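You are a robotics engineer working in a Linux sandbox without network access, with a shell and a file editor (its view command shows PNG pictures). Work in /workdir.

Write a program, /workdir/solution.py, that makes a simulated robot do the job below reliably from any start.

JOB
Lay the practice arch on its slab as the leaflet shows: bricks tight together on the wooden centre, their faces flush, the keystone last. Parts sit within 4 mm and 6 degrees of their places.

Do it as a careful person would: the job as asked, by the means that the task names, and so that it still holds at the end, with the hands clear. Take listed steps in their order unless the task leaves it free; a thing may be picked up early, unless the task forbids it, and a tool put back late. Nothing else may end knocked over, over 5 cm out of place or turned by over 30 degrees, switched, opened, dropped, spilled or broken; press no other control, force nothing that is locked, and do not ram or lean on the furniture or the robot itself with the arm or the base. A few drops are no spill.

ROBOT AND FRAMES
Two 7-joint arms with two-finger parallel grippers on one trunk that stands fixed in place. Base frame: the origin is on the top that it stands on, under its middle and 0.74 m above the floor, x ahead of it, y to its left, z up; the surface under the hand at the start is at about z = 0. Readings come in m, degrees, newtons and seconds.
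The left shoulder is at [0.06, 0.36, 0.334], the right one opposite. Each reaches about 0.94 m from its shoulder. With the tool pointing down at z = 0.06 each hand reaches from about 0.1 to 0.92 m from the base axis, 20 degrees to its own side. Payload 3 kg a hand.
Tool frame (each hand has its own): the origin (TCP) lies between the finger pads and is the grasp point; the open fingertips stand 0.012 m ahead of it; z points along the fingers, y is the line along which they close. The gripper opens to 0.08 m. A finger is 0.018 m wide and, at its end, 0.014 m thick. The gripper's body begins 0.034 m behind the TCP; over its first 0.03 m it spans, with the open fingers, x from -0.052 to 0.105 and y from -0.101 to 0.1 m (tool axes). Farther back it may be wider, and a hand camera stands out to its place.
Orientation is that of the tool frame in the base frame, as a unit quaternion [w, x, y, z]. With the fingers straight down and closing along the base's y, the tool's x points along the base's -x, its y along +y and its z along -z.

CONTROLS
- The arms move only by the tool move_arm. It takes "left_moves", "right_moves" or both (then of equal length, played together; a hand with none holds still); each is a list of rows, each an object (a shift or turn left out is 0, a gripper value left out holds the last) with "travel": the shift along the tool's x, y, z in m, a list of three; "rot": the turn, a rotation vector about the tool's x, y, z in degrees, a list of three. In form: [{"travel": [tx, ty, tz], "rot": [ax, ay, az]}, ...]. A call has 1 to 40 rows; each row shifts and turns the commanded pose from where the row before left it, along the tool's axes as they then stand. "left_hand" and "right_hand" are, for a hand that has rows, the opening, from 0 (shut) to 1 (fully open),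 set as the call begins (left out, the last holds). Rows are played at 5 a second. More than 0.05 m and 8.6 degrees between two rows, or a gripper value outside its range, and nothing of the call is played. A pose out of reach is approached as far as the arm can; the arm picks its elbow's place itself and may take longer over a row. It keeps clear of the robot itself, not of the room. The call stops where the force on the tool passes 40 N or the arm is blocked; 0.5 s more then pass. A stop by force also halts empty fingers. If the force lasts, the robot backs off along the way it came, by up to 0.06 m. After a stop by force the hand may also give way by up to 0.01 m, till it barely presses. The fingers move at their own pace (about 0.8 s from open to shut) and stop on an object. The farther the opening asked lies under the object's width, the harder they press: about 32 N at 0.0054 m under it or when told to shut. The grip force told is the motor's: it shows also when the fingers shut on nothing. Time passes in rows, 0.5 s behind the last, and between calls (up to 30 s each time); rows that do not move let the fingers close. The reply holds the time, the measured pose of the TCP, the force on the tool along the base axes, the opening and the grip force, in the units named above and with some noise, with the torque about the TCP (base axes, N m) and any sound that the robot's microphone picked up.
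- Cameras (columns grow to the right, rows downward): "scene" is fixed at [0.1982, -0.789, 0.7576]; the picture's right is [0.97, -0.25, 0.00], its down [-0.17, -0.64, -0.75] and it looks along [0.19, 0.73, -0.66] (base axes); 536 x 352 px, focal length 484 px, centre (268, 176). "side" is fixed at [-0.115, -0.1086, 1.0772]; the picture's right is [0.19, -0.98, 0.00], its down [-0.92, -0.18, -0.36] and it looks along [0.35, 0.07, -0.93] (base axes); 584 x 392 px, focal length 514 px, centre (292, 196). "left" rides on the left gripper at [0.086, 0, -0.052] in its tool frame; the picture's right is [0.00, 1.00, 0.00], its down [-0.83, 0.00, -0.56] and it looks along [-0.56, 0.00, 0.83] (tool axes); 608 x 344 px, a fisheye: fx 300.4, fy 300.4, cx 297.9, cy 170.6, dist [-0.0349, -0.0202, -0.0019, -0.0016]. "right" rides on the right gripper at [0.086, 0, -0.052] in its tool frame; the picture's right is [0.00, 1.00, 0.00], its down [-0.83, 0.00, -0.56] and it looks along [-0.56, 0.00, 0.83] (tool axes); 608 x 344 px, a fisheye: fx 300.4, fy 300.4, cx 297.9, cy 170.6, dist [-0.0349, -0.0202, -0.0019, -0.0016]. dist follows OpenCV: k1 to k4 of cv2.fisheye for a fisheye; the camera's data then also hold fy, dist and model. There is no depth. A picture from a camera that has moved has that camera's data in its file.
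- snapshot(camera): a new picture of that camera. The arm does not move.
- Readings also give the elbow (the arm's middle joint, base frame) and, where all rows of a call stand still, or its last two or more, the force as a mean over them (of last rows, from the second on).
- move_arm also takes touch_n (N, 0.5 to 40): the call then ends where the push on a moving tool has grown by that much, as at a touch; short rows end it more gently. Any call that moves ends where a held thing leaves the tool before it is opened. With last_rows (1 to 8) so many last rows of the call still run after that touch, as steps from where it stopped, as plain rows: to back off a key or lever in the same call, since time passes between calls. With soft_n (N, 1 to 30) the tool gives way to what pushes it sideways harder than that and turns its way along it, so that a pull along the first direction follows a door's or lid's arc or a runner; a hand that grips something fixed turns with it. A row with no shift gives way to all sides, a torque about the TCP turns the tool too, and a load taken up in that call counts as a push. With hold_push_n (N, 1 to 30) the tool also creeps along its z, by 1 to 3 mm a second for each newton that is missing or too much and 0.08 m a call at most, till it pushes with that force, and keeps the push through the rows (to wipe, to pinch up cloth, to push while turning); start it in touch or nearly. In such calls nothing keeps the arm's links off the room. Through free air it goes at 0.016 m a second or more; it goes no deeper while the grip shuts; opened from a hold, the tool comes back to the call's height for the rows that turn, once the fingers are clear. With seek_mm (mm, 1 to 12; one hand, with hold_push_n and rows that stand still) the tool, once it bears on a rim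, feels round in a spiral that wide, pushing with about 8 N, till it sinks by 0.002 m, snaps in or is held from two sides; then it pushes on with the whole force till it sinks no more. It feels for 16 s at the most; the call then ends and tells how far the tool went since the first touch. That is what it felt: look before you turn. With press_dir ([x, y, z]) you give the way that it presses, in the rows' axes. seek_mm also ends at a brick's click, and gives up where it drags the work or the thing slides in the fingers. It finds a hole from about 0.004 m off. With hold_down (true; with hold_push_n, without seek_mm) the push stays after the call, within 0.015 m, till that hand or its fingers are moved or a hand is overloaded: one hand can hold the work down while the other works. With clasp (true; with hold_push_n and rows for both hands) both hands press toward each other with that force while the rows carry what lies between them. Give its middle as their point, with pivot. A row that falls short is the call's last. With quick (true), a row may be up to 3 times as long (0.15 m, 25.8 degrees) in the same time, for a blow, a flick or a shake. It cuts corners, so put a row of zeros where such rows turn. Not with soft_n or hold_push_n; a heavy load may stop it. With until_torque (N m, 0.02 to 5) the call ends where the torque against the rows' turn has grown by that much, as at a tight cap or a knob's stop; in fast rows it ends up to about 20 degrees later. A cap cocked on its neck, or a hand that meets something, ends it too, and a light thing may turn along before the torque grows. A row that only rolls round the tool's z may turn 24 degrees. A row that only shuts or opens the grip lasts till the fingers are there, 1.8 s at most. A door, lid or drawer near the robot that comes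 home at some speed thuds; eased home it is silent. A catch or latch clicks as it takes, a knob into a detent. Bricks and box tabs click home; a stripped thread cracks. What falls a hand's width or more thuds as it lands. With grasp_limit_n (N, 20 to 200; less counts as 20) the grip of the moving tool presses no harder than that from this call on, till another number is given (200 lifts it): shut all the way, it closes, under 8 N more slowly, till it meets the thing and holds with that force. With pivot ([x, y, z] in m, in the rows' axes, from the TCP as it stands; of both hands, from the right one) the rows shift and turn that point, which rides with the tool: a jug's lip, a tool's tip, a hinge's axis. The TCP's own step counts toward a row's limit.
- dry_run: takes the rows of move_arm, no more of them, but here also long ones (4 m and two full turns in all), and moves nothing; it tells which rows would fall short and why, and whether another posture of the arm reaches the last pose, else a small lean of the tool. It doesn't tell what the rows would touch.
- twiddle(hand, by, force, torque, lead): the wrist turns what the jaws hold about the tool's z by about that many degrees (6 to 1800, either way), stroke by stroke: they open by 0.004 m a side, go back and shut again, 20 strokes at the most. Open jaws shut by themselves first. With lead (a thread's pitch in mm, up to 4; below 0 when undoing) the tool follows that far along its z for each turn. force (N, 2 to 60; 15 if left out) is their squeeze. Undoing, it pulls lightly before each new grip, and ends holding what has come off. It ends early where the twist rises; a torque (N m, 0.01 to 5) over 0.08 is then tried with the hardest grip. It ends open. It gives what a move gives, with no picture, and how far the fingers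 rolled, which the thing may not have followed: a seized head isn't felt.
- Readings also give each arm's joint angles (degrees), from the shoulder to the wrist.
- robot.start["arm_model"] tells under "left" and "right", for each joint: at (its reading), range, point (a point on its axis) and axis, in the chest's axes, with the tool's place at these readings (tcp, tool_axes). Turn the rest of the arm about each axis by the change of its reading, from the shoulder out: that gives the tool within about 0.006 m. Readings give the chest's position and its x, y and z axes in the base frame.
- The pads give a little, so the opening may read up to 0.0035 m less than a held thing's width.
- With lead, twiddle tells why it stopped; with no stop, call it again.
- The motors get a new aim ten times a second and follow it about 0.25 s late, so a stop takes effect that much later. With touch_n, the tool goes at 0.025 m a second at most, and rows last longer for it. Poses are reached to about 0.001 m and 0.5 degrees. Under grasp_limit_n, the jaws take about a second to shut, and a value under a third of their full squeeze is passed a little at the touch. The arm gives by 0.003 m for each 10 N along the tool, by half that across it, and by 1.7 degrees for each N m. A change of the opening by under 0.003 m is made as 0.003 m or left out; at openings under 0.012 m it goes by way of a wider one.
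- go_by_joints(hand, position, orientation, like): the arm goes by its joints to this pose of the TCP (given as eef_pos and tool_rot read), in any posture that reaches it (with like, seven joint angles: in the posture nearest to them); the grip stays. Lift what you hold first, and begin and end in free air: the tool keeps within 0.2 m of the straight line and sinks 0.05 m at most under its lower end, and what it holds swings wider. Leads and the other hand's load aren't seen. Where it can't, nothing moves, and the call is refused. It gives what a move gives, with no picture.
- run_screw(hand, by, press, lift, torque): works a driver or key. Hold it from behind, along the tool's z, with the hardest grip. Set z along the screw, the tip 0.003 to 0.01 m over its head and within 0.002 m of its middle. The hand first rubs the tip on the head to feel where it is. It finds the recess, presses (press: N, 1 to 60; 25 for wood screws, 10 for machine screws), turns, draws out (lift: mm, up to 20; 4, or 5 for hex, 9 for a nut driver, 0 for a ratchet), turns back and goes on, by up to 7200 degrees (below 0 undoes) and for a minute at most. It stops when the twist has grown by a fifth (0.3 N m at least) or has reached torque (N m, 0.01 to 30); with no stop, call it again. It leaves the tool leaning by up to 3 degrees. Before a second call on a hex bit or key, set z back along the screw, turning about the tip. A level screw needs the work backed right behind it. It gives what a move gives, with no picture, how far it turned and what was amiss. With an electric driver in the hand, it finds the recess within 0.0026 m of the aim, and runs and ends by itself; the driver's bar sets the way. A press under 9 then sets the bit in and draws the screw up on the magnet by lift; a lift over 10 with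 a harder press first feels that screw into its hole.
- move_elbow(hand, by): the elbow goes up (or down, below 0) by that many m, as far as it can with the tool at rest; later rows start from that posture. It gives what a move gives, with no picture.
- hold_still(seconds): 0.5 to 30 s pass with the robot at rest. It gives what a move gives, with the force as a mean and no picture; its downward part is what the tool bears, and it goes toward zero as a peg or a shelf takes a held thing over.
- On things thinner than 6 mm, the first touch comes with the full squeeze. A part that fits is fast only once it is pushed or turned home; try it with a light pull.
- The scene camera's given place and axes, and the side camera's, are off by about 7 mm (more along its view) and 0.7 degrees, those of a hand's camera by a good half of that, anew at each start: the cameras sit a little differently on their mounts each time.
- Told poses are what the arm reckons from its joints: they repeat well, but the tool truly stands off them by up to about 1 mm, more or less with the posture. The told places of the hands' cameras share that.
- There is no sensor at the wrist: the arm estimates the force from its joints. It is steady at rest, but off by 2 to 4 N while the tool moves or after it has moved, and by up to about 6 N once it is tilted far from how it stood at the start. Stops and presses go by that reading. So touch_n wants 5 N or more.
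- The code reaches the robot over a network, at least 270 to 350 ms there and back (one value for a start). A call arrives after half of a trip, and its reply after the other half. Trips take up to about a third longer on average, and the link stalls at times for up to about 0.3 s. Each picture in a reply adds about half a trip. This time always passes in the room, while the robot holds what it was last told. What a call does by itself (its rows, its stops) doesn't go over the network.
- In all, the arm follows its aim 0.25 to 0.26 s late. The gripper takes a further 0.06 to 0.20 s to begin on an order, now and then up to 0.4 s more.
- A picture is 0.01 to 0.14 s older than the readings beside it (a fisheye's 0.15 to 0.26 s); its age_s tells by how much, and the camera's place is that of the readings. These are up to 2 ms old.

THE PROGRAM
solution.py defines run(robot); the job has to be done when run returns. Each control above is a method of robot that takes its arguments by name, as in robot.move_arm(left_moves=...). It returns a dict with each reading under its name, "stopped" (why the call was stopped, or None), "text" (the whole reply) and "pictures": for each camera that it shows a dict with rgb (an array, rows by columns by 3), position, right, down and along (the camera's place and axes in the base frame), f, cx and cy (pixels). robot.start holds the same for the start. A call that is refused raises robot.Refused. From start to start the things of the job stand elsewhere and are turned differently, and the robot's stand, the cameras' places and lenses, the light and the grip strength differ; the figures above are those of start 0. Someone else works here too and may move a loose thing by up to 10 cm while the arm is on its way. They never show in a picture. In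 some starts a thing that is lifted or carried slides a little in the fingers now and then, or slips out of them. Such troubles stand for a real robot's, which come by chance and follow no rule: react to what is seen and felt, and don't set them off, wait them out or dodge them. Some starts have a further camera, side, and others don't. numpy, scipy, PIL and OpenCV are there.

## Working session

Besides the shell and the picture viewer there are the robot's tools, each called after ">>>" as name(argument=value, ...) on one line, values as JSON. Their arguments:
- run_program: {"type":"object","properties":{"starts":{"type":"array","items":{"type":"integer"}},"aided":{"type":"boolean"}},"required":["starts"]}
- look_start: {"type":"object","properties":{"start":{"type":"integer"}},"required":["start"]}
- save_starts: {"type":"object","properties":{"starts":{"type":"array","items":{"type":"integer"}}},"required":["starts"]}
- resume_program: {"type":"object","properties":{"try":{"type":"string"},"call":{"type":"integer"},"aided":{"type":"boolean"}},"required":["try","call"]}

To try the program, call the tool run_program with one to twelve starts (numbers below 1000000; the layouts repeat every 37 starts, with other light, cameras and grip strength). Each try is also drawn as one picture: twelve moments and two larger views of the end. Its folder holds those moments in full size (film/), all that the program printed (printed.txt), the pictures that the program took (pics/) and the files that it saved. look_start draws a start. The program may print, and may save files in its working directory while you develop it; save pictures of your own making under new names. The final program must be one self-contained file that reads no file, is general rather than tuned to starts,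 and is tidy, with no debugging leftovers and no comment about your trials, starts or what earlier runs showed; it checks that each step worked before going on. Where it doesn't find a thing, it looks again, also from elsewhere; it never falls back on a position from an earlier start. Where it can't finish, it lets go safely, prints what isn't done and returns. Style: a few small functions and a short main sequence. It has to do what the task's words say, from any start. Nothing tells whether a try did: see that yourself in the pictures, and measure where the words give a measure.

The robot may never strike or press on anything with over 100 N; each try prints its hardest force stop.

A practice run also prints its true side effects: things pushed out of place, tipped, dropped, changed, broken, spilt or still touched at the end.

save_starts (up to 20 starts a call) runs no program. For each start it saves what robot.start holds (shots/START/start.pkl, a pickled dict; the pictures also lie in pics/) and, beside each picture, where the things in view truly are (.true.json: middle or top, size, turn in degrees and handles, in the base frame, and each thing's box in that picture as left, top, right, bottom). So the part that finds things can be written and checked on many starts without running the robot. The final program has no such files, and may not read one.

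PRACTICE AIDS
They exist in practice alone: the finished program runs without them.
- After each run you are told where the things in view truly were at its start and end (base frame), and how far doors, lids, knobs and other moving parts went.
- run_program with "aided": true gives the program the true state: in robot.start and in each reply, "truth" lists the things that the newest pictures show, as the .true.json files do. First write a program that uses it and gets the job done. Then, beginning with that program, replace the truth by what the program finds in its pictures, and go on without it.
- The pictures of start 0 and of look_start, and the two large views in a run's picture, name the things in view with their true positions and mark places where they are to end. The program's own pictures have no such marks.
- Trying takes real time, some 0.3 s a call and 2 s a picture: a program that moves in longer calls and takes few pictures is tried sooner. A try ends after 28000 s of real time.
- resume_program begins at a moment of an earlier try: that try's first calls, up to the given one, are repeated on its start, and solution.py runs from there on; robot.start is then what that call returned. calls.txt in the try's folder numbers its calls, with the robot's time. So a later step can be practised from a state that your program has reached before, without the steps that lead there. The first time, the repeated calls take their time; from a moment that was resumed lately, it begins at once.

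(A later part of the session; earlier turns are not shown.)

```bash
cd /workdir && ls && cat build.sh && wc -l src/* && cat src/a_geometry.py src/b_vision.py
```

```text
base_explore.py
build.sh
built.py
cal18.pkl
cases.pkl
cases.py
chk.py
dev.py
exp.txt
exp2.txt
exp3.txt
exp4.txt
exp5.txt
exp6.txt
handfit.py
k2.py
kin.py
laid.pkl
laid2.pkl
lay.py
lg.sh
meas.npy
meas.py
mem.log
mkstock.py
montage.py
o1.txt
o2.txt
pics
raw.sh
resite.py
runs
shots
solution.py
src
src_v1
src_v2
src_v3
src_v4
src_v5
src_v6
start0
stocks.pkl
sub.py
survey_old.py
t1.py
t10.py
t11.py
t12.py
t13.py
t14.py
t15.py
t16.py
t17.py
t18.py
t19.py
t2.py
t20.py
t21.py
t22.py
t23.py
t24.py
t25.py
t26.py
t27.py
t28.py
t29.py
t3.py
t30.py
t31.py
t32.py
t33.py
t34.py
t35.py
t36.py
t37.py
t38.py
t39.py
t4.py
t40.py
t41.py
t5.py
t6.py
t7.py
t8.py
t9.py
truthlib.py
v
cd /workdir; cat src/[a-y]_*.py src/zz_debug.txt > solution.py; python -c "import ast;ast.parse(open('solution.py').read())" && wc -l solution.py
  258 src/a_geometry.py
  314 src/b_vision.py
  282 src/c_arm.py
  267 src/d_plan.py
  415 src/e_job.py
  133 src/zz_debug.txt
 1669 total
"""Lays the practice arch on its slab: centre, piers, skewbacks, bricks in pairs, keystone.

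Things are modelled as convex solids and located by fitting their edges to pictures from the
hand cameras. Lengths are in metres, angles in degrees, poses are 4 x 4 matrices.
"""
import functools
import heapq
import itertools
from collections import Counter, namedtuple

import cv2
import numpy as np
from numpy.linalg import inv, norm
from scipy.linalg import block_diag
from scipy.ndimage import maximum_filter
from scipy.spatial import ConvexHull
from scipy.spatial.transform import Rotation

MM = 0.001


# ---------------------------------------------------------------- poses and shapes

def frame(x=0.0, y=0.0, z=0.0, yaw=0.0, pitch=0.0, roll=0.0):
    pose = np.eye(4)
    pose[:3, :3] = Rotation.from_euler("ZYX", [yaw, pitch, roll], degrees=True).as_matrix()
    pose[:3, 3] = x, y, z
    return pose


def apply(pose, points):
    return points @ pose[:3, :3].T + pose[:3, 3]


def apply_each(poses, points):
    return points @ poses[:, :3, :3].swapaxes(1, 2) + poses[:, None, :3, 3]


def nudged(pose, step):
    """The pose after a shift and a turn (radians), both along its own axes."""
    change = frame(*step[:3])
    change[:3, :3] = Rotation.from_rotvec(step[3:]).as_matrix()
    return pose @ change


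def step_to(pose, other):
    """The step with which nudged() leads from one pose to the other."""
    change = inv(pose) @ other
    return np.r_[change[:3, 3], Rotation.from_matrix(change[:3, :3]).as_rotvec()]


def apart(pose, other):
    """Distance and angle between two poses."""
    step = step_to(pose, other)
    return norm(step[:3]), np.degrees(norm(step[3:]))


def alike(pose, other, angle=14):
    return norm(pose[:3, 3] - other[:3, 3]) < 0.03 and (pose[:3, :3] * other[:3, :3]).sum() > 1 + 2 * np.cos(np.radians(angle))


def unit(vectors):
    return vectors / (norm(vectors, axis=-1, keepdims=True) + 1e-12)


def prism(outline, y0, y1):
    return np.array([(x, y, z) for y in (y0, y1) for x, z in outline]) * MM


def block(x0, x1, y0, y1, z0, z1):
    return prism([(x0, z0), (x1, z0), (x1, z1), (x0, z1)], y0, y1)


def ring(x, radius, z, count=16):
    angle = np.arange(count) * 2 * np.pi / count
    return np.c_[x + radius * np.cos(angle), radius * np.sin(angle), np.full(count, z)] * MM


class Shape:
    """Convex solids with points along their edges, each with its direction and two face normals."""

    def __init__(self, solids, rims=(), spacing=3 * MM):
        self.corners, self.planes, edges = np.vstack(solids), [], []
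        for corners in solids:
            hull = ConvexHull(corners)
            self.planes.append(np.unique(hull.equations.round(7), axis=0))
            for i, k in np.ndindex(hull.neighbors.shape):
                j = hull.neighbors[i, k]
                first, second = hull.equations[[i, j], :3]
                if j > i and first @ second < 1 - 1e-6:
                    edges.append((*corners[np.delete(hull.simplices[i], k)], first, second))
        for rim, normal in rims:
            edges += [(a, b, normal, normal) for a, b in zip(rim, np.roll(rim, 1, 0))]
        samples = []
        for a, b, first, second in edges:
            count = max(1, round(norm(b - a) / spacing))
            samples += [(a + (b - a) * (i + 0.5) / count, unit(b - a), first, second) for i in range(count)]
        self.points, self.along, self.first, self.second = np.array(samples).transpose(1, 0, 2)
        bend = (self.first * self.second).sum(1)
        self.rim = bend > 1 - 1e-9
        self.rounded = (bend > 0.9) & ~self.rim
        self.groove = (bend > 0.95) & ~self.rim  # shows only from close by
        self.probes = np.vstack([self.points, self.corners, *(corners.mean(0) for corners in solids)])
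        self.middle = (self.corners.min(0) + self.corners.max(0)) / 2
        self.radius = norm(self.corners - self.middle, axis=1).max()

    def gaps(self, points):
        """For each point a lower bound of its distance, which is negative inside."""
        return np.min([(planes[:, :3] @ points.T + planes[:, 3:]).max(0) for planes in self.planes], 0)

    def distance(self, points):
        """A lower bound of the distance to the nearest of the points, up to 3 cm."""
        points = points[np.square(points - self.middle) @ np.ones(3) < (self.radius + 0.03) ** 2]
        return self.gaps(points).min(initial=0.03) if len(points) else 0.03

    def hides(self, points, eye):
        hidden = np.zeros(len(points), bool)
        for planes in self.planes:
            rate = (eye - points) @ planes[:, :3].T + 1e-15
            reach = -(points @ planes[:, :3].T + planes[:, 3] + 0.4 * MM) / rate
            hidden |= np.where(rate < 0, reach, 0).max(1, initial=0) < np.where(rate > 0, reach, 1).min(1, initial=1)
        return hidden


def brick_shape(outline, hole=False):
    top = max(z for _, z in outline)
    rims = [(ring(19, 6, top), (0, 0, 1)), (ring(19, 6, 0), (0, 0, -1))] if hole else []
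    return Shape([prism(outline, -22.85, 22.85)], rims)


def slab_shape():
    solids = [block(-171.8, 171.8, -54.6, 54.6, 0, 26.4)]
    for s in (1, -1):
        solids += [block(s * 161.2, s * 166.4, -19.5, 19.5, 26.4, 82.5), block(-59.8, 59.8, s * 26.6, s * 30.6, 26.4, 32.8),
                   np.vstack([ring(s * 140, 5.1, 26.4), ring(s * 140, 5.1, 85.3), ring(s * 140, 3.4, 89.2)])]
    return Shape(solids, spacing=4 * MM)


@functools.cache
def finger_shape(width_mm):
    outlines = [(0, 12), (14, 12), (16, -8), (0, -8)], [(0, -8), (16, -8), (27, -26), (27, -36), (0, -36)]
    return Shape([np.array([(x, s * (width_mm / 2 + y), z) for x in (-10.5, 10.5) for y, z in outline]) * MM
                  for s in (1, -1) for outline in outlines])


HAND = Shape([
    prism([(-19, -34), (19, -34), (32, -90), (32, -112), (-32, -112), (-32, -90)], -102, 102),
    block(-52, -20, -18, 18, -85, -45),
    prism([(78, -43), (108, -43), (108, -78), (25, -110), (25, -90)], -13, 13),
    block(-40, 40, 0, 90, -150, -110),
    np.vstack([ring(0, 47, -100, 10), ring(0, 47, -260, 10)]),
], spacing=5 * MM)
CAMERA = frame(0.086, 0, -0.052, pitch=-34) @ frame(yaw=90)
DOWN = frame(pitch=180)

WEDGE = 90 / 7
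CROWN = [(115.8 * np.sin(a), 115.8 * np.cos(a) - 48) for a in np.radians(WEDGE * np.arange(-2.5, 3))]
SHAPES = {
    "slab": slab_shape(),
    "leaflet": Shape([prism([(-96, 4), (53, 266), (54, 265), (-95, 3)], -210, 210)], spacing=8 * MM),
    "stand": Shape([prism([(-98, 0), (53, 267), (100, 0)], -211, 211)], spacing=8 * MM),
    "wall": Shape([block(110, 300, -1200, 1200, 0, 1000)], spacing=1),
    "pillar": Shape([np.vstack([ring(0, 72, 0, 12), ring(0, 72, 400, 12)])], spacing=0.04),
    "centre": brick_shape([(-80.15, 0), (80.15, 0), (-80.15, 35.1), (80.15, 35.1)] + CROWN),
    "pier": brick_shape([(-38.8, 0), (38.8, 0), (38.8, 34), (-38.8, 34)], hole=True),
    "skewback": brick_shape([(-38.6, 0), (38.6, 0), (38.6, 38.5), (0, 38.5)], hole=True),
    "brick": brick_shape([(-12.8, 0), (12.8, 0), (19.05, 55), (-19.05, 55)]),
    "keystone": brick_shape([(-12.8, 0), (12.8, 0), (20.85, 71), (-20.85, 71)]),
}
TWINS = {  # the turns after which a thing looks the same
    **dict.fromkeys(("slab", "centre", "brick", "keystone"), [frame(), frame(yaw=180)]),
    "pier": [frame(), frame(z=0.034, roll=180)], "skewback": [frame()], "leaflet": [frame()],
}
PINNED, VOUSSOIRS = ("pier", "skewback"), ("brick", "keystone")
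HUES = {  # log(red / green), log(green / blue)
    "slab": (0.04, 0.07), "leaflet": (0.04, 0.08), "centre": (0.28, 0.38), "pier": (0.2, 0.21),
    "skewback": (0.18, 0.33), "brick": (0.65, 0.32), "keystone": (0.04, 0.08),
}


def lying(kind, pitch, roll):
    """The pose of a part that is tipped that way and lies on the table over the origin."""
    pose = frame(pitch=pitch, roll=roll)
    corners = apply(pose, SHAPES[kind].corners)
    return frame(*-(corners.min(0) + corners.max(0))[:2] / 2, -corners[:, 2].min()) @ pose


RESTS = {kind: [lying(kind, *tip) for tip in [(0, 0), *tips]] for kind, tips in {  # ever farther from upright
    "slab": [], "centre": [(90, 0), (180, 0), (0, 90)], "pier": [(90, 0), (-90, 0), (0, 90)],
    "skewback": [(90, 0), (180, 0), (0, 90), (0, -90), (-135, 0)],
    "brick": [(83.5, 0), (0, 90), (180, 0)], "keystone": [(83.5, 0), (0, 90), (180, 0)],
}.items()}
RESTS["leaflet"] = [np.eye(4)]

BED = frame(z=0.0268)
PLACES = {  # (kind, number counted from the middle) -> pose in the slab's frame
    ("centre", 0): BED,
    **{(kind, side): BED @ frame(yaw=90 - 90 * side) @ frame(0.121, 0, z)
       for kind, z in (("pier", 0), ("skewback", 0.034)) for side in (1, -1)},
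    **{("brick" if number else "keystone", number): BED @ frame(z=-0.048, pitch=number * WEDGE) @ frame(z=0.1152)
       for number in (3, -3, 2, -2, 1, -1, 0)},
}
STEPS = [list(step) for _, step in itertools.groupby(PLACES, lambda place: (place[0], abs(place[1])))]


class Thing:
    def __init__(self, kind, pose, place=None):
        self.kind, self.shape, self.pose, self.place = kind, SHAPES[kind], pose, place
        self.riders = []  # what has been laid on it
        self.askew, self.lays = False, 0

    @property
    def middle(self):
        return apply(self.pose, self.shape.middle)

    @property
    def loose(self):
        return self.kind in ("centre", *PINNED, *VOUSSOIRS) and not self.place

    @property
    def rest(self):
        """Which of its rests it has; one past the last if it does not lie flat on the table."""
        for number, rest in enumerate(RESTS[self.kind]):
            for pose in self.pose @ TWINS[self.kind]:
                if pose[2, :3] @ rest[2, :3] > 0.997 and abs(apply(pose, self.shape.corners)[:, 2].min()) < 4 * MM:
                    return number
        return len(RESTS[self.kind])

    def move_to(self, pose):
        for rider in self.riders:
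            rider.pose = pose @ inv(self.pose) @ rider.pose
        self.pose = pose

    def off(self, pose):
        """How far its middle is from where it would be at that pose, and by what angle it is turned."""
        return norm(apply(pose, self.shape.middle) - self.middle), apart(pose, self.pose)[1]


def clearance(shape, pose, things):
    """How near a shape at that pose comes to the things, up to 3 cm; negative if they overlap."""
    gaps = [0.03]
    for thing in things:
        if norm(apply(pose, shape.middle) - thing.middle) < shape.radius + thing.shape.radius + 0.03:
            into = inv(thing.pose) @ pose
            gaps.append(thing.shape.distance(apply(into, shape.probes)))
            gaps.append(shape.distance(apply(inv(into), thing.shape.probes)))
    return min(gaps)


def distances(things, points, within):
    """For each point a lower bound of its distance to the things, which is close if it is within the given length."""
    least = np.full(points.shape[:-1], np.inf)
    for thing in things:
        bound = norm(points - thing.middle, axis=-1) - thing.shape.radius
        near = bound < within
        bound[near] = np.maximum(bound[near], thing.shape.gaps(apply(inv(thing.pose), points[near])))
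        least = np.minimum(least, bound)
    return least


# ---------------------------------------------------------------- seeing

class View:
    """One picture of a hand camera. The mount is that camera's correction, shared by its views."""

    def __init__(self, picture, mount, width):
        self.lens, self.mount, self.carried = picture, mount, {}
        self.told = frame(*picture["position"])
        self.told[:3, :3] = Rotation.from_matrix(np.c_[picture["right"], picture["down"], picture["along"]]).as_matrix()
        self.image = cv2.GaussianBlur(picture["rgb"].astype(np.float32), (0, 0), 0.6)
        self.tool, self.fingers = self.told @ inv(CAMERA), finger_shape(round(width / MM))

    @property
    def pose(self):
        return nudged(self.told, self.mount)

    def project(self, points):
        """Pixels of the points, and which of them lie in the picture."""
        local = apply(inv(self.pose), points)
        angle = np.arctan2(norm(local[..., :2], axis=-1), local[..., 2])
        bent = angle * np.polyval([*self.lens["dist"][::-1], 1], np.minimum(angle, 1.2) ** 2)
        pixels = unit(local[..., :2]) * (self.lens["f"] * bent)[..., None] + (self.lens["cx"], self.lens["cy"])
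        inside = (angle < 0.98) & ((pixels > 4) & (pixels < np.array(self.image.shape[1::-1]) - 5)).all(-1)
        return pixels, inside

    def sample(self, pixels):
        return cv2.remap(self.image, pixels.astype(np.float32), None, cv2.INTER_CUBIC, borderMode=cv2.BORDER_REPLICATE)

    def beside(self, thing, scene):
        """The other things, with the hand's load as it was when the picture was taken."""
        return [self.carried.get(other, other) for other in scene if other is not thing]

    def open_to(self, points, things):
        """Which of the points neither the fingers nor the things hide."""
        eye, hidden = self.pose[:3, 3], np.zeros(len(points), bool)
        rays = unit(points - eye)
        for shape, pose in [(self.fingers, self.tool)] + [(t.shape, t.pose) for t in things]:
            near = norm(np.cross(apply(pose, shape.middle) - eye, rays), axis=1) < shape.radius
            if near.any():
                back = inv(pose)
                hidden[near] |= shape.hides(apply(back, points[near]), apply(back, eye))
        return ~hidden


Edges = namedtuple("Edges", "points slope offset weight worth crosswise")


def find_edges(view, thing, scene, reach):
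    """Looks within reach pixels of the thing's visible edges for edges in the picture."""
    shape, eye = thing.shape, view.pose[:3, 3]
    sight = unit(apply(inv(thing.pose), eye) - shape.points)
    low, high = np.sort([(shape.first * sight).sum(1), (shape.second * sight).sum(1)], axis=0)
    points = apply(thing.pose, shape.points)
    pixels, shown = view.project(points)
    smooth = shape.rounded & ~(shape.groove & (norm(points - eye, axis=1) < 0.2))
    shown &= np.where(smooth, low * high < 0, (high > 0.1) & ((low < 0) | (low > 0.1)))
< truncated lines 414-416 >
... shown.any():
        return Edges(np.zeros((0, 3)), np.zeros((0, 3)), *np.zeros((4, 0)))
    points, pixels = points[shown], pixels[shown]
    rates = (view.project(points[:, None] + np.eye(3) * 1e-5)[0] - pixels[:, None]) / 1e-5
    along = unit(np.einsum("nk,nki->ni", shape.along[shown] @ thing.pose[:3, :3].T, rates))
    across = along[:, ::-1] * (1, -1)
    steps = np.arange(-reach - 1, reach + 1.01, 0.25)
    line = pixels[:, None] + across[:, None] * steps[:, None]
    before, middle, after = (view.sample(line + k * along[:, None]) for k in (-1.2, 0, 1.2))
    profile = (before + middle + after) / 3
    contrast = norm(profile[:, 4:] - profile[:, :-4], axis=2)
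    lengthwise = norm(after - before, axis=2)[:, 3:-3] / 2.4
    left, here, right, steps = contrast[:, :-2], contrast[:, 1:-1], contrast[:, 2:], steps[3:-3]
    strength = (here - 2 * lengthwise) / (0.05 * profile[:, 3:-3].mean(2) + 4)
    strength = np.clip(strength, 0, 2) * ((here > left) & (here >= right))
    best = np.arange(len(points)), (strength * np.exp(-1.5 * (steps / reach) ** 2)).argmax(1)
    peak = 0.125 * (left - right)[best] / np.minimum((left - 2 * here + right)[best], -1e-6)
    worth = np.where(shape.rim[shown], 4, np.where(points[:, 2] < 2 * MM, 0.5, 1))
    return Edges(points, np.einsum("ni,nki->nk", across, rates), steps[best[1]] + np.clip(peak, -0.2, 0.2),
                 worth * np.minimum(strength[best], 1), worth, abs(shape.along[shown, 1]) > 0.7)


def pull(edges, pose):
    """How the edges move across themselves in the picture as the pose is nudged."""
    slope = edges.slope @ pose[:3, :3]
    return np.c_[slope, np.cross(apply(inv(pose), edges.points), slope)]


def leeway(axes, shifts, turns):
    """A way to let things move in a fit: by so many mm along and degrees about the given axes."""
    def steps(thing):
        own = thing.pose[:3, :3].T @ axes[:3, :3]
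        ways = block_diag(own * shifts * MM, own * np.radians(turns))
        ways[:3, 3:] = np.cross(thing.shape.middle, ways[3:, 3:], axisb=0, axisc=0)
        return ways
    return steps


ON_TABLE, ANYHOW = leeway(np.eye(4), (20, 20, 0), (0, 0, 15)), leeway(np.eye(4), (8, 8, 8), (10, 10, 10))


def fit(things, views, scene=(), reaches=(8, 5, 3, 2, 1.5), ways=ON_TABLE, mounts=()):
    """Moves the things, and the cameras on the mounts given, till their edges meet those seen."""
    count, scene = len(things) + len(mounts), {*scene, *things}
    moves = [ways(thing) for thing in things] + [np.diag([0.005] * 3 + [0.007] * 3)] * len(mounts)
    total = np.zeros(6 * count)
    for reach in reaches:
        rows, found = [], []
        for view, (i, thing) in itertools.product(views, enumerate(things)):
            for part in [thing, *thing.riders]:
                edges = find_edges(view, part, scene, reach)
                row = np.zeros((len(edges.points), count, 6))
                row[:, i] = pull(edges, thing.pose) @ moves[i]
                for j, mount in enumerate(mounts, len(things)):
                    if mount is view.mount:
                        row[:, j] = -pull(edges, view.pose) @ moves[j]
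                rows.append(row.reshape(-1, 6 * count))
                found.append((edges.offset, edges.weight * (1 if part is thing else 0.3)))
        rows, (offsets, weights), step = np.vstack(rows), np.hstack(found), np.zeros(6 * count)
        for softness in (2, 1, 0.5, 0.25, 0.2, 0.2):
            weighted = rows.T * weights / (1 + ((offsets - rows @ step) / (softness * reach)) ** 2)
            step = np.linalg.solve(weighted @ rows + np.eye(6 * count) * reach, weighted @ offsets - total)
        total += step
        steps = [move @ part for move, part in zip(moves, step.reshape(-1, 6))]
        for thing, change in zip(things, steps):
            thing.move_to(nudged(thing.pose, change))
        for mount, change in zip(mounts, steps[len(things):]):
            mount += change


def agreement(thing, views, scene=(), blur=1.0):
    """The share of the thing's visible edges that the pictures bear out, and how much edge is visible.

    Edges that run one way can't make up for a lack of those that run the other way.
    """
    found, total = np.zeros(2), np.zeros(2)
    for view in views:
        edges = find_edges(view, thing, scene, 2 * blur)
        groups = np.array([edges.crosswise, 1 - edges.crosswise])
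        found += groups @ (edges.weight * np.exp(-0.5 * (edges.offset / blur) ** 2))
        total += groups @ edges.worth
    agreement.parts = found / (total + 3), total
    return min(found.sum() / (total.sum() + 10), 1.6 * min((found + 3) / (total + 6))), total.sum()


def measure(thing, views, scene, ways, starts=(), least=0.4):
    """Fits the thing anew, also from shifted starts; tells whether it is about where it was thought to be."""
    before, results = thing.pose, []
    for start in [np.eye(4), *starts]:
        thing.move_to(start @ before)
        fit([thing], views, scene, (12, 8, 5, 3, 2, 1.5), ways)
        rating = agreement(thing, views, scene)[0] - 0.05 * bool(results)
        results.append((rating, thing.pose))
        if rating > 0.62:
            break
    rating, pose = max(results, key=lambda result: result[0])
    thing.move_to(pose)
    note("refit", thing, before, rating, len(results), views, scene)
    thing.move_to(pose if rating > least else before)
    return rating > least


class EdgeMap:
    """Edges of several views laid over each other on level planes, where only true ones coincide."""

    def __init__(self, views, low, high, cell=3 * MM):
        self.views, self.bounds, self.cell, self.planes = views, (low, high), cell, {}
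        self.grid = np.stack(np.meshgrid(*(np.arange(a, b, cell) for a, b in zip(low, high)), indexing="ij"), -1)

    def plane(self, level):
        """Edge directions at that height, with doubled angles so that opposite gradients add up."""
        if level not in self.planes:
            points = np.dstack([self.grid, np.full(self.grid.shape[:2], level * self.cell)])
            edges, cover = 0, 0.7
            for view in self.views:
                pixels, inside = view.project(points)
                inside[inside] = view.open_to(points[inside], view.carried.values())
                inside = cv2.erode(inside.astype(np.float32), np.ones((3, 3)))
                inside *= np.clip(0.45 / norm(points - view.pose[:3, 3], axis=2), 0, 1) ** 4
                image = np.log(np.maximum(view.sample(pixels), 0) + 12)
                image = 3 * image - 2 * image.mean(2, keepdims=True)
                rise = ((cv2.Sobel(image, -1, 0, 1) + 1j * cv2.Sobel(image, -1, 1, 0)) ** 2).sum(2)
                edges, cover = edges + inside * rise / (abs(rise) + 0.8), cover + inside
            self.planes[level] = (edges / cover).astype(np.complex64)
        return self.planes[level]

    def search(self, kind, rest):
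        """Poses for a thing of that kind that rests in that way, the likeliest first."""
        shape, size = SHAPES[kind], self.grid.shape[:2]
        points, along = apply(rest, shape.points), shape.along @ rest[:3, :3].T
        upper = np.flatnonzero(upper_edges(shape, rest) & ((abs(along[:, 2]) < 0.3) | (kind == "leaflet")))
        upper = upper[::max(1, len(upper) // 50)]
        levels = np.round(points[upper, 2] / self.cell).astype(int)
        pad = int(2 * shape.radius / self.cell)
        planes = {level: np.pad(self.plane(level), pad) for level in set(levels)}
        sweep = 180 if len(TWINS[kind]) > 1 and (rest @ TWINS[kind][1])[2, :3] @ rest[2, :3] > 0.99 else 360
        span = 30 if kind == "leaflet" else sweep / 2  # a leaflet faces the robot
        peaks = []
        for yaw in np.arange(-span, span, min(10, np.degrees(1.5 * self.cell / shape.radius))):
            turn = frame(yaw=yaw)
            shifts = np.round(apply(turn, points[upper])[:, :2] / self.cell).astype(int) + pad
            score = sum(planes[level][i:i + size[0], j:j + size[1]] * phase
                        for level, (i, j), phase in zip(levels, shifts, phases_of(along[upper], turn))).real / len(upper)
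            tops = (score == maximum_filter(score, 7)) & (score > 0.12)
            peaks += [(s, *place, yaw) for s, place in zip(score[tops], self.grid[tops])]
        tried = np.zeros((0, 3))
        for _, x, y, yaw in sorted(peaks, reverse=True)[:1500]:
            turned = abs((tried[:, 2] - yaw + sweep / 2) % sweep - sweep / 2)
            if not ((norm(tried[:, :2] - (x, y), axis=1) < 4 * self.cell) & (turned < 25)).any():
                tried = np.vstack([tried, (x, y, yaw)])
                yield Thing(kind, frame(x, y, 0, yaw) @ rest)

    def cells_for(self, kind, scene, level):
        """The cells at that height that are next to things and show the kind's hue."""
        spots = np.dstack([self.grid, np.full(self.grid.shape[:2], level * self.cell)])
        gaps = distances(scene, spots, SHAPES[kind].radius)
        keep = (gaps > 0.009) & (gaps < SHAPES[kind].radius)
        errors = np.array([norm(hues_at(spots[keep], view, view.beside(None, scene)) - HUES[kind], axis=1) for view in self.views])
        keep[keep] = (errors < 0.25).sum(0) > 1 + 4 * (errors >= 0.25).sum(0)
        return np.c_[np.argwhere(keep), np.full(keep.sum(), level)]

    def search_leaning(self, kind, scene):
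        """Poses for a thing of that kind that lies on or against other things in any way, the likeliest first."""
        shape, cell, pad, top = SHAPES[kind], self.cell, int(SHAPES[kind].radius / self.cell) + 1, int(0.16 / self.cell)
        cells = np.vstack([self.cells_for(kind, scene, level) for level in range(int(0.012 / cell) + 1, top)])
        spots, peaks, tried = np.c_[self.grid[cells[:, 0], cells[:, 1]], cells[:, 2] * cell], [], []
        volume = np.pad(np.dstack([self.plane(level) for level in range(top + pad)]), pad)
        strides = np.array(volume.strides) // volume.itemsize
        starts = (cells + pad) @ strides
        for pose in TUMBLES @ frame(*-shape.middle):
            upper = np.flatnonzero(upper_edges(shape, pose) & (abs(shape.along @ pose[2, :3]) < 0.8))
            upper = upper[::max(1, len(upper) // 36)]
            shifts = np.round(apply(pose, shape.points[upper]) / cell).astype(int) @ strides
            score = (volume.take(starts[:, None] + shifts) @ phases_of(shape.along[upper], pose)).real / (len(upper) + 1)
            score *= spots[:, 2] + apply(pose, shape.corners)[:, 2].min() > -cell
            peaks += [(score[best], frame(*spots[best]) @ pose) for best in np.argsort(-score)[:3]]
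        for _, pose in sorted(peaks, key=lambda peak: -peak[0]):
            thing = Thing(kind, pose)
            known = (thing.off(twin) for other in tried if norm(other.middle - thing.middle) < 2.1 * cell for twin in other.pose @ TWINS[kind])
            if all(angle > 20 for _, angle in known) and abs(clearance(shape, pose, scene)) < 2 * cell:
                tried.append(Thing(kind, pose))
                yield thing


TUMBLES = np.array([frame(yaw=yaw, roll=np.degrees(np.arccos(0.99 - turn / 50))) @ frame(yaw=137.5 * turn)  # evenly spread
                    for turn in range(100) for yaw in range(0, 360, 15)])


def phases_of(directions, pose):
    """The factors that make an edge map real and positive where its edges run in these directions."""
    return -(unit(directions @ pose[:2, :3].T) @ (1, -1j)).astype(np.complex64) ** 2


def upper_edges(shape, pose):
    return (np.maximum(shape.first @ pose[2, :3], shape.second @ pose[2, :3]) > 0.45) & ~shape.rounded


def hues_at(points, view, things):
    """The hues that the view shows at the points; NaN where they are hidden."""
    pixels, shown = view.project(points)
    shown[shown] = view.open_to(points[shown], things)
    columns, rows = np.where(shown[:, None], pixels, 0).round().astype(int).T
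    return np.where(shown[:, None], -np.diff(np.log(view.image[rows, columns] + 5)), np.nan)


def hue_error(thing, views, scene=()):
    """How far the thing's upper side is from showing the hue of its kind."""
    points = thing.shape.points[upper_edges(thing.shape, thing.pose)][::3]
    points = apply(thing.pose, 0.8 * points + 0.2 * thing.shape.middle)
    hues = np.vstack([hues_at(points, view, view.beside(thing, scene)) for view in views])
    return norm(np.nanmedian(hues, axis=0) - HUES[thing.kind]) if np.isfinite(hues[:, 0]).sum() > 5 else 1


def hue_votes(thing, points, views, scene):
    """For each point, how many views show the thing's hue there and how many another.

    A view has no say where something of a like hue lies behind the point.
    """
    errors = []
    for view in views:
        others = view.beside(thing, scene)
        alike_in_hue = [t for t in others if t.kind in HUES and norm(np.subtract(HUES[t.kind], HUES[thing.kind])) < 0.3]
        telling = view.open_to(points + 0.15 * unit(points - view.pose[:3, 3]), alike_in_hue)
        errors.append(np.where(telling, norm(hues_at(points, view, others) - HUES[thing.kind], axis=1), np.nan))
    return (np.array(errors) < 0.25).sum(0), (np.array(errors) >= 0.25).sum(0)


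def hue_share(thing, views, scene):
    """About what share of the thing shows the hue of its kind; a third if the views can't tell."""
    points = apply(thing.pose, 0.7 * thing.shape.points[::2] + 0.3 * thing.shape.middle)
    pro, contra = (votes.sum() for votes in hue_votes(thing, points, views, scene))
    return (pro + 5) / (pro + contra + 15)


def detect(wanted, edge_map, scene, tipped=False, least=0.45, reaches=(5, 3, 2, 1.5), blur=0.8):
    """Finds as many as it can of the wanted kinds (a list, with repeats) beside the known scene."""
    views, rated, found, wanted = edge_map.views, [], [], list(wanted)
    for kind in dict.fromkeys(wanted):
        searches = [(edge_map.search(kind, rest), 8, reaches, ON_TABLE, 0) for rest in RESTS[kind][:None if tipped else 1]]
        if tipped:
            coarse = EdgeMap(views, *edge_map.bounds, cell=SHAPES[kind].radius / 9)
            searches.append((coarse.search_leaning(kind, scene), 150, (8, *reaches), ANYHOW, 0.05))
        for things, count, steps, ways, handicap in searches:
            fresh = (t for t in things if clearance(t.shape, t.pose, scene) > -6 * MM and hue_error(t, views, scene) < 0.25)
            for thing in itertools.islice(fresh, count + 3 * wanted.count(kind)):
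                fit([thing], views, scene, steps, ways)
                rated.append((agreement(thing, views, scene, blur)[0] - 0.5 * hue_error(thing, views, scene) - handicap, thing))
    for rating, thing in sorted(rated, key=lambda entry: -entry[0]):
        free = clearance(thing.shape, thing.pose, [t for t in scene + found if t.kind != "stand"]) > -3 * MM
        if rating > least and thing.kind in wanted and free and all(norm(t.middle - thing.middle) > 0.02 for t in found):
            wanted.remove(thing.kind)
            found.append(thing)
    detect.rated = rated
    return found
```

```bash
cd /workdir && cat src/c_arm.py
```

```text
# ---------------------------------------------------------------- the arms' build

LINKS = [  # each joint's place in the link before it, and the number of its axis
    ((0, 0, 0), 2), ((0, 0, 0), 1), ((0, 0, 0.316), 2), ((0.0825, 0, 0), 1), ((-0.0825, 0, 0.384), 2), ((0, 0, 0), 1),
    ((-0.088, 0, 0.207), 2),
]
BALLS = np.array([  # link, x, y, z and radius, in mm, of the balls that make up an arm
    (0, 0, 0, -290, 80), (0, 0, 0, -230, 70), (0, 0, 0, -170, 62), (0, 0, -10, -110, 60), (0, 0, -45, -55, 56), (0, 0, -72, 0, 58),
    (1, 0, 0, 0, 56), (1, 0, 72, 0, 58), (1, 0, 45, 55, 56), (1, 0, 10, 120, 60), (1, 0, 0, 190, 60),
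    (2, 0, 0, -70, 60), (2, 82, 55, 0, 58), (3, 0, -55, 0, 58), (3, -82, 0, 90, 60),
    (4, 0, 0, -225, 58), (4, 0, 50, -175, 50), (4, 0, 85, -110, 36), (4, 0, 85, -55, 42), (4, 0, 75, 0, 56),
    (5, 0, 0, 0, 55), (5, -88, 20, 0, 56), (5, -88, 0, 60, 48),
    (6, 0, 0, -115, 47), (6, 0, 58, -130, 32), (6, 0, 72, -85, 34), (6, 0, -72, -85, 34), (6, 0, 82, -52, 21), (6, 0, -82, -52, 21),
    (6, 90, 0, -60, 22), (6, 0, 38, -10, 18), (6, 0, -38, -10, 18),
])
RADII, BASE, FOREARM, LOWER_ARM, OUTER_ARM = BALLS[:, 4] * MM, slice(0, 11), slice(12, 23), slice(15, None), slice(11, None)
FROM_OWN, FROM_OTHER, FROM_TRUNK = RADII + MM * np.array([  # the balls, with the berth that the robot gives them
    [31, 36, 39] + [6] * 29, [33, 40] + [45] * 30, [12] * 15 + [34] * 17])
SWINGS = np.radians([0, 8, -8, 18, -18, 30, -30, 45, -45, 60, -60])[:, None]  # of the wrist round the tool
STOPS = np.array([(-135, -55, -162, 38, -162, -22, -199), (135, 97, 162, 173, 162, 177, 109)])
SLACK = (30, 25, 30, 14, 40, 40, 24)  # how far from its stops a joint is at ease
PARKED = np.array([45, -25, -60, 120, -20, 85, -45])


def dot(a, b):
    return (a * b).sum(-1, keepdims=True)


def tightness(gap, easy):
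    """A cost that rises from 0 at an easy gap to 8 at none, and steeply from there on."""
    share = np.maximum(0, 1 - gap / easy)
    return 8 * share ** 2 + 1000 * np.maximum(0, share - 1)


def gap_between(centres, radii, others, other_radii):
    """The least gap between two sets of balls."""
    squares = dot(centres, centres) + (dot(others, others) - 2 * others @ centres.swapaxes(-1, -2)).swapaxes(-1, -2)
    return (np.sqrt(abs(squares)) - radii[:, None] - other_radii).min((-2, -1))


def gap_to(things, centres, radii):
    """A lower bound of the gap between a set of balls and the things or the table."""
    return (np.minimum(centres[..., 2], distances(things, centres, radii + 0.06)) - radii).min(-1)


class Linkage:
    """An arm's kinematics. Its methods take whole arrays of postures (joint readings) or of tool poses."""

    def __init__(self, side):
        self.side, self.shoulder = side, np.array([0.06, 0.36 * side, 0.334])
        self.signs = np.array([-side if axis == 2 else 1 for _, axis in LINKS])

    def neighbour(self):
        """The balls of the other arm, which is parked while this one moves."""
        return Linkage(-self.side).balls(PARKED)

    def chain(self, postures):
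        """The frames of the seven links; the last is the tool's."""
        frames = [frame(*self.shoulder)]
        for (offset, axis), angle in zip(LINKS, np.moveaxis(np.radians(postures * self.signs), -1, 0)):
            link, i, j = np.zeros((*angle.shape, 4, 4)) + frame(*offset), (axis + 1) % 3, (axis + 2) % 3
            link[..., i, i] = link[..., j, j] = np.cos(angle)
            link[..., j, i], link[..., i, j] = np.sin(angle), -np.sin(angle)
            frames.append(frames[-1] @ link)
        return np.stack(frames[1:], -3)

    def balls(self, postures):
        frames = self.chain(postures)[..., :3, :]
        spots = (np.c_[BALLS[:, 1:4] * MM, np.ones(len(BALLS))][BALLS[:, 0] == link] for link in range(7))
        return np.concatenate([spot @ frames[..., link, :, :].swapaxes(-1, -2) for link, spot in enumerate(spots)], -2)

    @np.errstate(invalid="ignore", divide="ignore")
    def postures(self, poses):
        """For each pose an elbow-up posture for each of the SWINGS; NaN where there is none."""
        x, y, z, place = np.moveaxis(poses[..., None, :3, :], -1, 0)
        hub = place - self.shoulder - 0.207 * z
        back = unit(dot(hub, z) * z - hub)
        back = np.cos(SWINGS) * back + np.sin(SWINGS) * np.cross(z, back)
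        reach, line = norm(hub + 0.088 * back, axis=-1, keepdims=True), unit(hub + 0.088 * back)
        (upper, lower), kinks = np.hypot(0.0825, [0.316, 0.384]), np.arctan2(0.0825, [0.316, 0.384])
        elbow = np.arccos((reach ** 2 - upper ** 2 - lower ** 2) / (2 * upper * lower)) + kinks.sum()
        slant = np.arccos((reach ** 2 + lower ** 2 - upper ** 2) / (2 * reach * lower)) + kinks[1]
        bend = np.arctan2(-dot(line, back), dot(line, z)) - np.arccos(np.cos(slant) / np.hypot(dot(line, back), dot(line, z)))
        forearm = np.cos(bend) * z - np.sin(bend) * back
        inner = unit(dot(line, forearm) * forearm - line)
        hinge, upper_arm = np.cross(forearm, inner), np.cos(elbow) * forearm - np.sin(elbow) * inner
        rise = np.cross(upper_arm, hinge)[..., 2:]
        east, north, up = np.split(upper_arm, 3, -1)
        angles = [np.arctan2(rise * north, rise * east), np.sign(rise) * np.arccos(up), np.arctan(hinge[..., 2:] / rise), elbow,
                  np.arctan2(-dot(np.cross(z, back), inner), dot(np.cross(z, back), hinge)), bend,
                  np.arctan2(-dot(back, y), dot(back, x))]
        middle = STOPS.mean(0)
        return (np.degrees(np.concatenate(angles, -1)) * self.signs - middle + 180) % 360 - 180 + middle

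    def strain(self, postures, scene=()):
        """A cost for how near the joints are to their stops, the arm to the robot itself, and the forearm to things."""
        costs = tightness(np.minimum(postures - STOPS[0], STOPS[1] - postures), SLACK).sum(-1)
        possible = costs < 100
        balls = self.balls(postures[possible])
        own = gap_between(balls[:, LOWER_ARM], RADII[LOWER_ARM], balls[:, BASE], FROM_OWN[BASE])
        other = gap_between(balls[:, OUTER_ARM], RADII[OUTER_ARM], self.neighbour, FROM_OTHER)
        trunk = (norm(balls[..., :2], axis=-1) - FROM_TRUNK).min(-1)
        room = gap_to(scene, balls[:, FOREARM], RADII[FOREARM]) - 0.008
        costs[possible] += sum(tightness(gap, 0.03) for gap in (own, other, trunk, room))
        return np.where(possible, costs + (postures[..., 4] / 90) ** 2, np.inf)

    def raised(self, posture, height):
        """A posture like that one, with the tool lifted to the height as far as the joints allow."""
        goal = self.chain(posture)[6]
        goal[2, 3] = max(goal[2, 3], height)
        for share in (0.3, 0.5, 1):
            here, *probes = self.chain(posture + np.eye(8, 7, -1))[:, 6]
            slopes = np.array([step_to(here, probe) for probe in probes]).T
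            posture = np.clip(posture + share * np.linalg.lstsq(slopes, step_to(here, goal), rcond=0.01)[0], *STOPS)
        return posture

    def drawn_in(self, posture, share):
        """The posture that share of the way to one in which the hand is high up, at half reach."""
        x, y, _ = self.chain(posture)[5, :3, 3] - self.shoulder
        bearing = np.clip(-self.side * np.degrees(np.arctan2(y, x)), -70, 60)
        return posture + share * ((bearing, -10, 0, 130, 0, 60, posture[6]) - posture)


def spaced(path, strides):
    """Postures along the path, after its first, that are at most the strides apart in each joint."""
    return np.vstack([np.linspace(a, b, int(max(abs(b - a) / strides)) + 2)[1:] for a, b in zip(path, path[1:])])


# ---------------------------------------------------------------- moving

Route = namedtuple("Route", "cost excess vias path")
DICE = np.random.default_rng(0)


class Trouble(Exception):
    """A step did not go as meant; the spot, if any, is where to look for what has changed."""

    def __init__(self, what, spot=None, lost=None):
        super().__init__(what)
        self.spot, self.lost = spot, lost


class Arm(Linkage):
    def __init__(self, robot, name):
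        super().__init__(1 if name == "left" else -1)
        self.robot, self.name, self.other = robot, name, None
        self.mount, self.load, self.grasp, self.came_by = np.zeros(6), None, None, []
        self.unseen, self.failed = 0, []  # looks in a row that missed the load; poses from which a step failed
        self.read(robot.start)

    @property
    def parked(self):
        return abs(self.posture - PARKED).max() < 20

    def read(self, reply):
        self.pose, self.posture = frame(*reply[f"{self.name}_eef_pos"]), np.array(reply[f"{self.name}_joint angles"])
        self.pose[:3, :3] = Rotation.from_quat(np.roll(reply[f"{self.name}_tool_rot"], -1)).as_matrix()
        self.width, self.stopped = reply[f"{self.name}_width"], reply.get("stopped")
        if self.load:
            self.load.pose = self.pose @ inv(self.grasp)
            if self.width < 0.02 or "left the" in (self.stopped or ""):
                lost, self.load = self.load, None
                raise Trouble(f"the {lost.kind} has slipped from the fingers", lost.middle, lost)

    def move(self, goal, stride=0.02, **options):
        """Goes straight to the goal; tells whether it got there."""
        distance, angle = apart(self.pose, goal)
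        count, rows, here = min(40, int(max(distance / stride, angle / 8)) + 1), [], self.pose
        shift, spin = (goal - here)[:3, 3] / count, step_to(here, goal)[3:] / count
        for _ in range(count):
            step = np.r_[shift @ here[:3, :3], spin]
            rows.append({"travel": step[:3].tolist(), "rot": np.degrees(spin).tolist()})
            here = nudged(here, step)
        self.read(self.robot.move_arm(**{f"{self.name}_moves": rows}, **options))
        return not self.stopped and apart(self.pose, goal)[0] < 6 * MM

    def feel(self, goal, force=8):
        """Goes slowly to the goal, unless it touches something."""
        return self.move(goal, stride=5 * MM, touch_n=force)

    def grip(self, width):
        still = [{"travel": [0, 0, 0]}] * 3
        self.read(self.robot.move_arm(**{f"{self.name}_moves": still, f"{self.name}_hand": min(1, width / 0.08)}))

    def look(self):
        self.read(self.robot.hold_still(seconds=0.5))
        view = View(self.robot.snapshot(camera=self.name)["pictures"][self.name], self.mount, self.width)
        self.pose = view.tool
        if self.load:
            self.load.pose = self.pose @ inv(self.grasp)
            view.carried[self.load] = Thing(self.load.kind, self.load.pose)
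        return view

    def fail(self, pose, what, spot=None):
        self.failed.append(pose)
        return Trouble(what, spot)

    def has_failed(self, pose):
        return any(alike(pose, other) for other in self.failed)

    def hazard(self, postures, scene):
        """A cost for how near the arm, with its hand and load, comes to things in these postures."""
        centres, radii = self.balls(postures)[:, LOWER_ARM], RADII[LOWER_ARM]
        if self.load:
            points = apply(inv(self.grasp), self.load.shape.probes[::5])
            centres = np.hstack([centres, apply_each(self.chain(postures)[:, 6], points)])
            radii = np.r_[radii, np.zeros(len(points))]
        bottoms = centres[..., 2] - radii
        low = tightness(bottoms.min(1), 0.14) / 4 + ((centres[..., 0] + radii > 0.54) & (bottoms < 0.29)).any(1)
        behind = tightness(centres[..., 0].min(1) + 0.15, 0.22)
        return low + behind + tightness(gap_to([t for t in scene if t is not self.load], centres, radii) - 0.005, 0.04)

    def rate(self, vias, end, scene):
        """The route through the vias to the end, with its cost and by how much its worst spot is worse than its ends."""
        path = [self.posture, *vias, end]
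        path = [a for a, b in zip(path, path[1:]) if a is self.posture or abs(a - b).max() > 3] + [end]
        steps = np.vstack([self.posture, spaced(path, (3, 3, 3, 3, 6, 6, 10))])
        costs = 0.3 * np.minimum(self.strain(steps), 5000) + self.hazard(steps, scene)
        return Route((costs + 0.2).sum() + 2 * len(path), costs.max() - max(costs[[0, -1]]), np.array(vias), path)

    def route(self, end, scene):
        """A route that is raised and drawn in so as to pass over everything, and bent round what is still in the way."""
        ups = [[self.raised(posture, height) for posture in (self.posture, end)] for height in np.arange(0.12, 0.35, 0.055)]
        ways = [[a, self.drawn_in(a, share), self.drawn_in(b, share), b] for a, b in ups for share in (0, 0.3, 0.6, 1)]
        ways.append([*self.came_by[::-1], *ways[-1][2:]])
        best = min((self.rate(vias, end, scene) for vias in ways), key=lambda route: route.cost)
        for _ in range(400):
            if best.excess < 7:
                break
            bend = DICE.normal(0, DICE.uniform(3, 25), 7) * (DICE.random(7) < 0.5) * (DICE.random((len(best.vias), 1)) < 0.5)
            best = min(best, self.rate(np.clip(best.vias + bend, *STOPS), end, scene), key=lambda route: route.cost)
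        return best

    def travel(self, end, scene):
        """Goes by the joints to the end posture, once the other arm is parked."""
        if end is not PARKED:
            self.other.park(scene)
        route, aim = self.route(end, scene), self.chain(end)[6]
        note("route", self, route.path, scene, route.excess)
        if route.excess > 20:
            raise self.fail(aim, f"the {self.name} arm has no clear route")
        for posture in spaced(route.path, (70, 70, 70, 70, 90, 90, 360)):
            if abs(posture - self.posture).max() > 0.3:
                self.go(posture, aim)
        self.came_by = route.path[-5:-1]

    def go(self, posture, aim):
        """Goes to the posture by the joints or, where that is refused, along the same way in straight steps."""
        pose = self.chain(posture)[6]
        place, turn = pose[:3, 3].tolist(), np.roll(Rotation.from_matrix(pose[:3, :3]).as_quat(), 1).tolist()
        try:
            self.read(self.robot.go_by_joints(hand=self.name, position=place, orientation=turn, like=posture.tolist()))
        except self.robot.Refused:
            all(self.move(self.chain(step)[6], stride=0.04) for step in spaced([self.posture, posture], 25))
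        if self.stopped:
            raise self.fail(aim, f"the {self.name} arm was held up on its way", self.pose[:3, 3])
        if not alike(self.pose, pose):
            self.move(frame(*0.05 * unit((0.42, 0.15 * self.side, 0.4) - self.pose[:3, 3])) @ self.pose)  # toward open air
            raise self.fail(aim, f"the {self.name} arm finds no way")

    def park(self, scene):
        if not self.parked:
            self.travel(PARKED, scene)

    def easiest(self, poses, scene):
        """What it costs to pass the poses with one and the same swing, and the posture at the first of them."""
        postures = self.postures(np.array(poses))
        costs = self.strain(postures, [t for t in scene if t is not self.load]).max(0)
        return costs.min(), postures[0, costs.argmin()]

    def go_to_one(self, poses, costs, scene):
        """Goes to whichever of the poses is cheapest, with the strain and hazard counted in; tells whether one would do."""
        postures = self.postures(np.array(poses))
        costs = self.strain(postures) + np.array([c + 99 * self.has_failed(pose) for c, pose in zip(costs, poses)])[:, None]
        postures, costs = postures[costs < 30], costs[costs < 30]
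        costs = costs + 3 * self.hazard(postures, scene)
        if costs.min(initial=30) < 30:
            self.travel(postures[(costs + abs(postures - self.posture).max(1) / 150).argmin()], scene)
        return costs.min(initial=30) < 30
```

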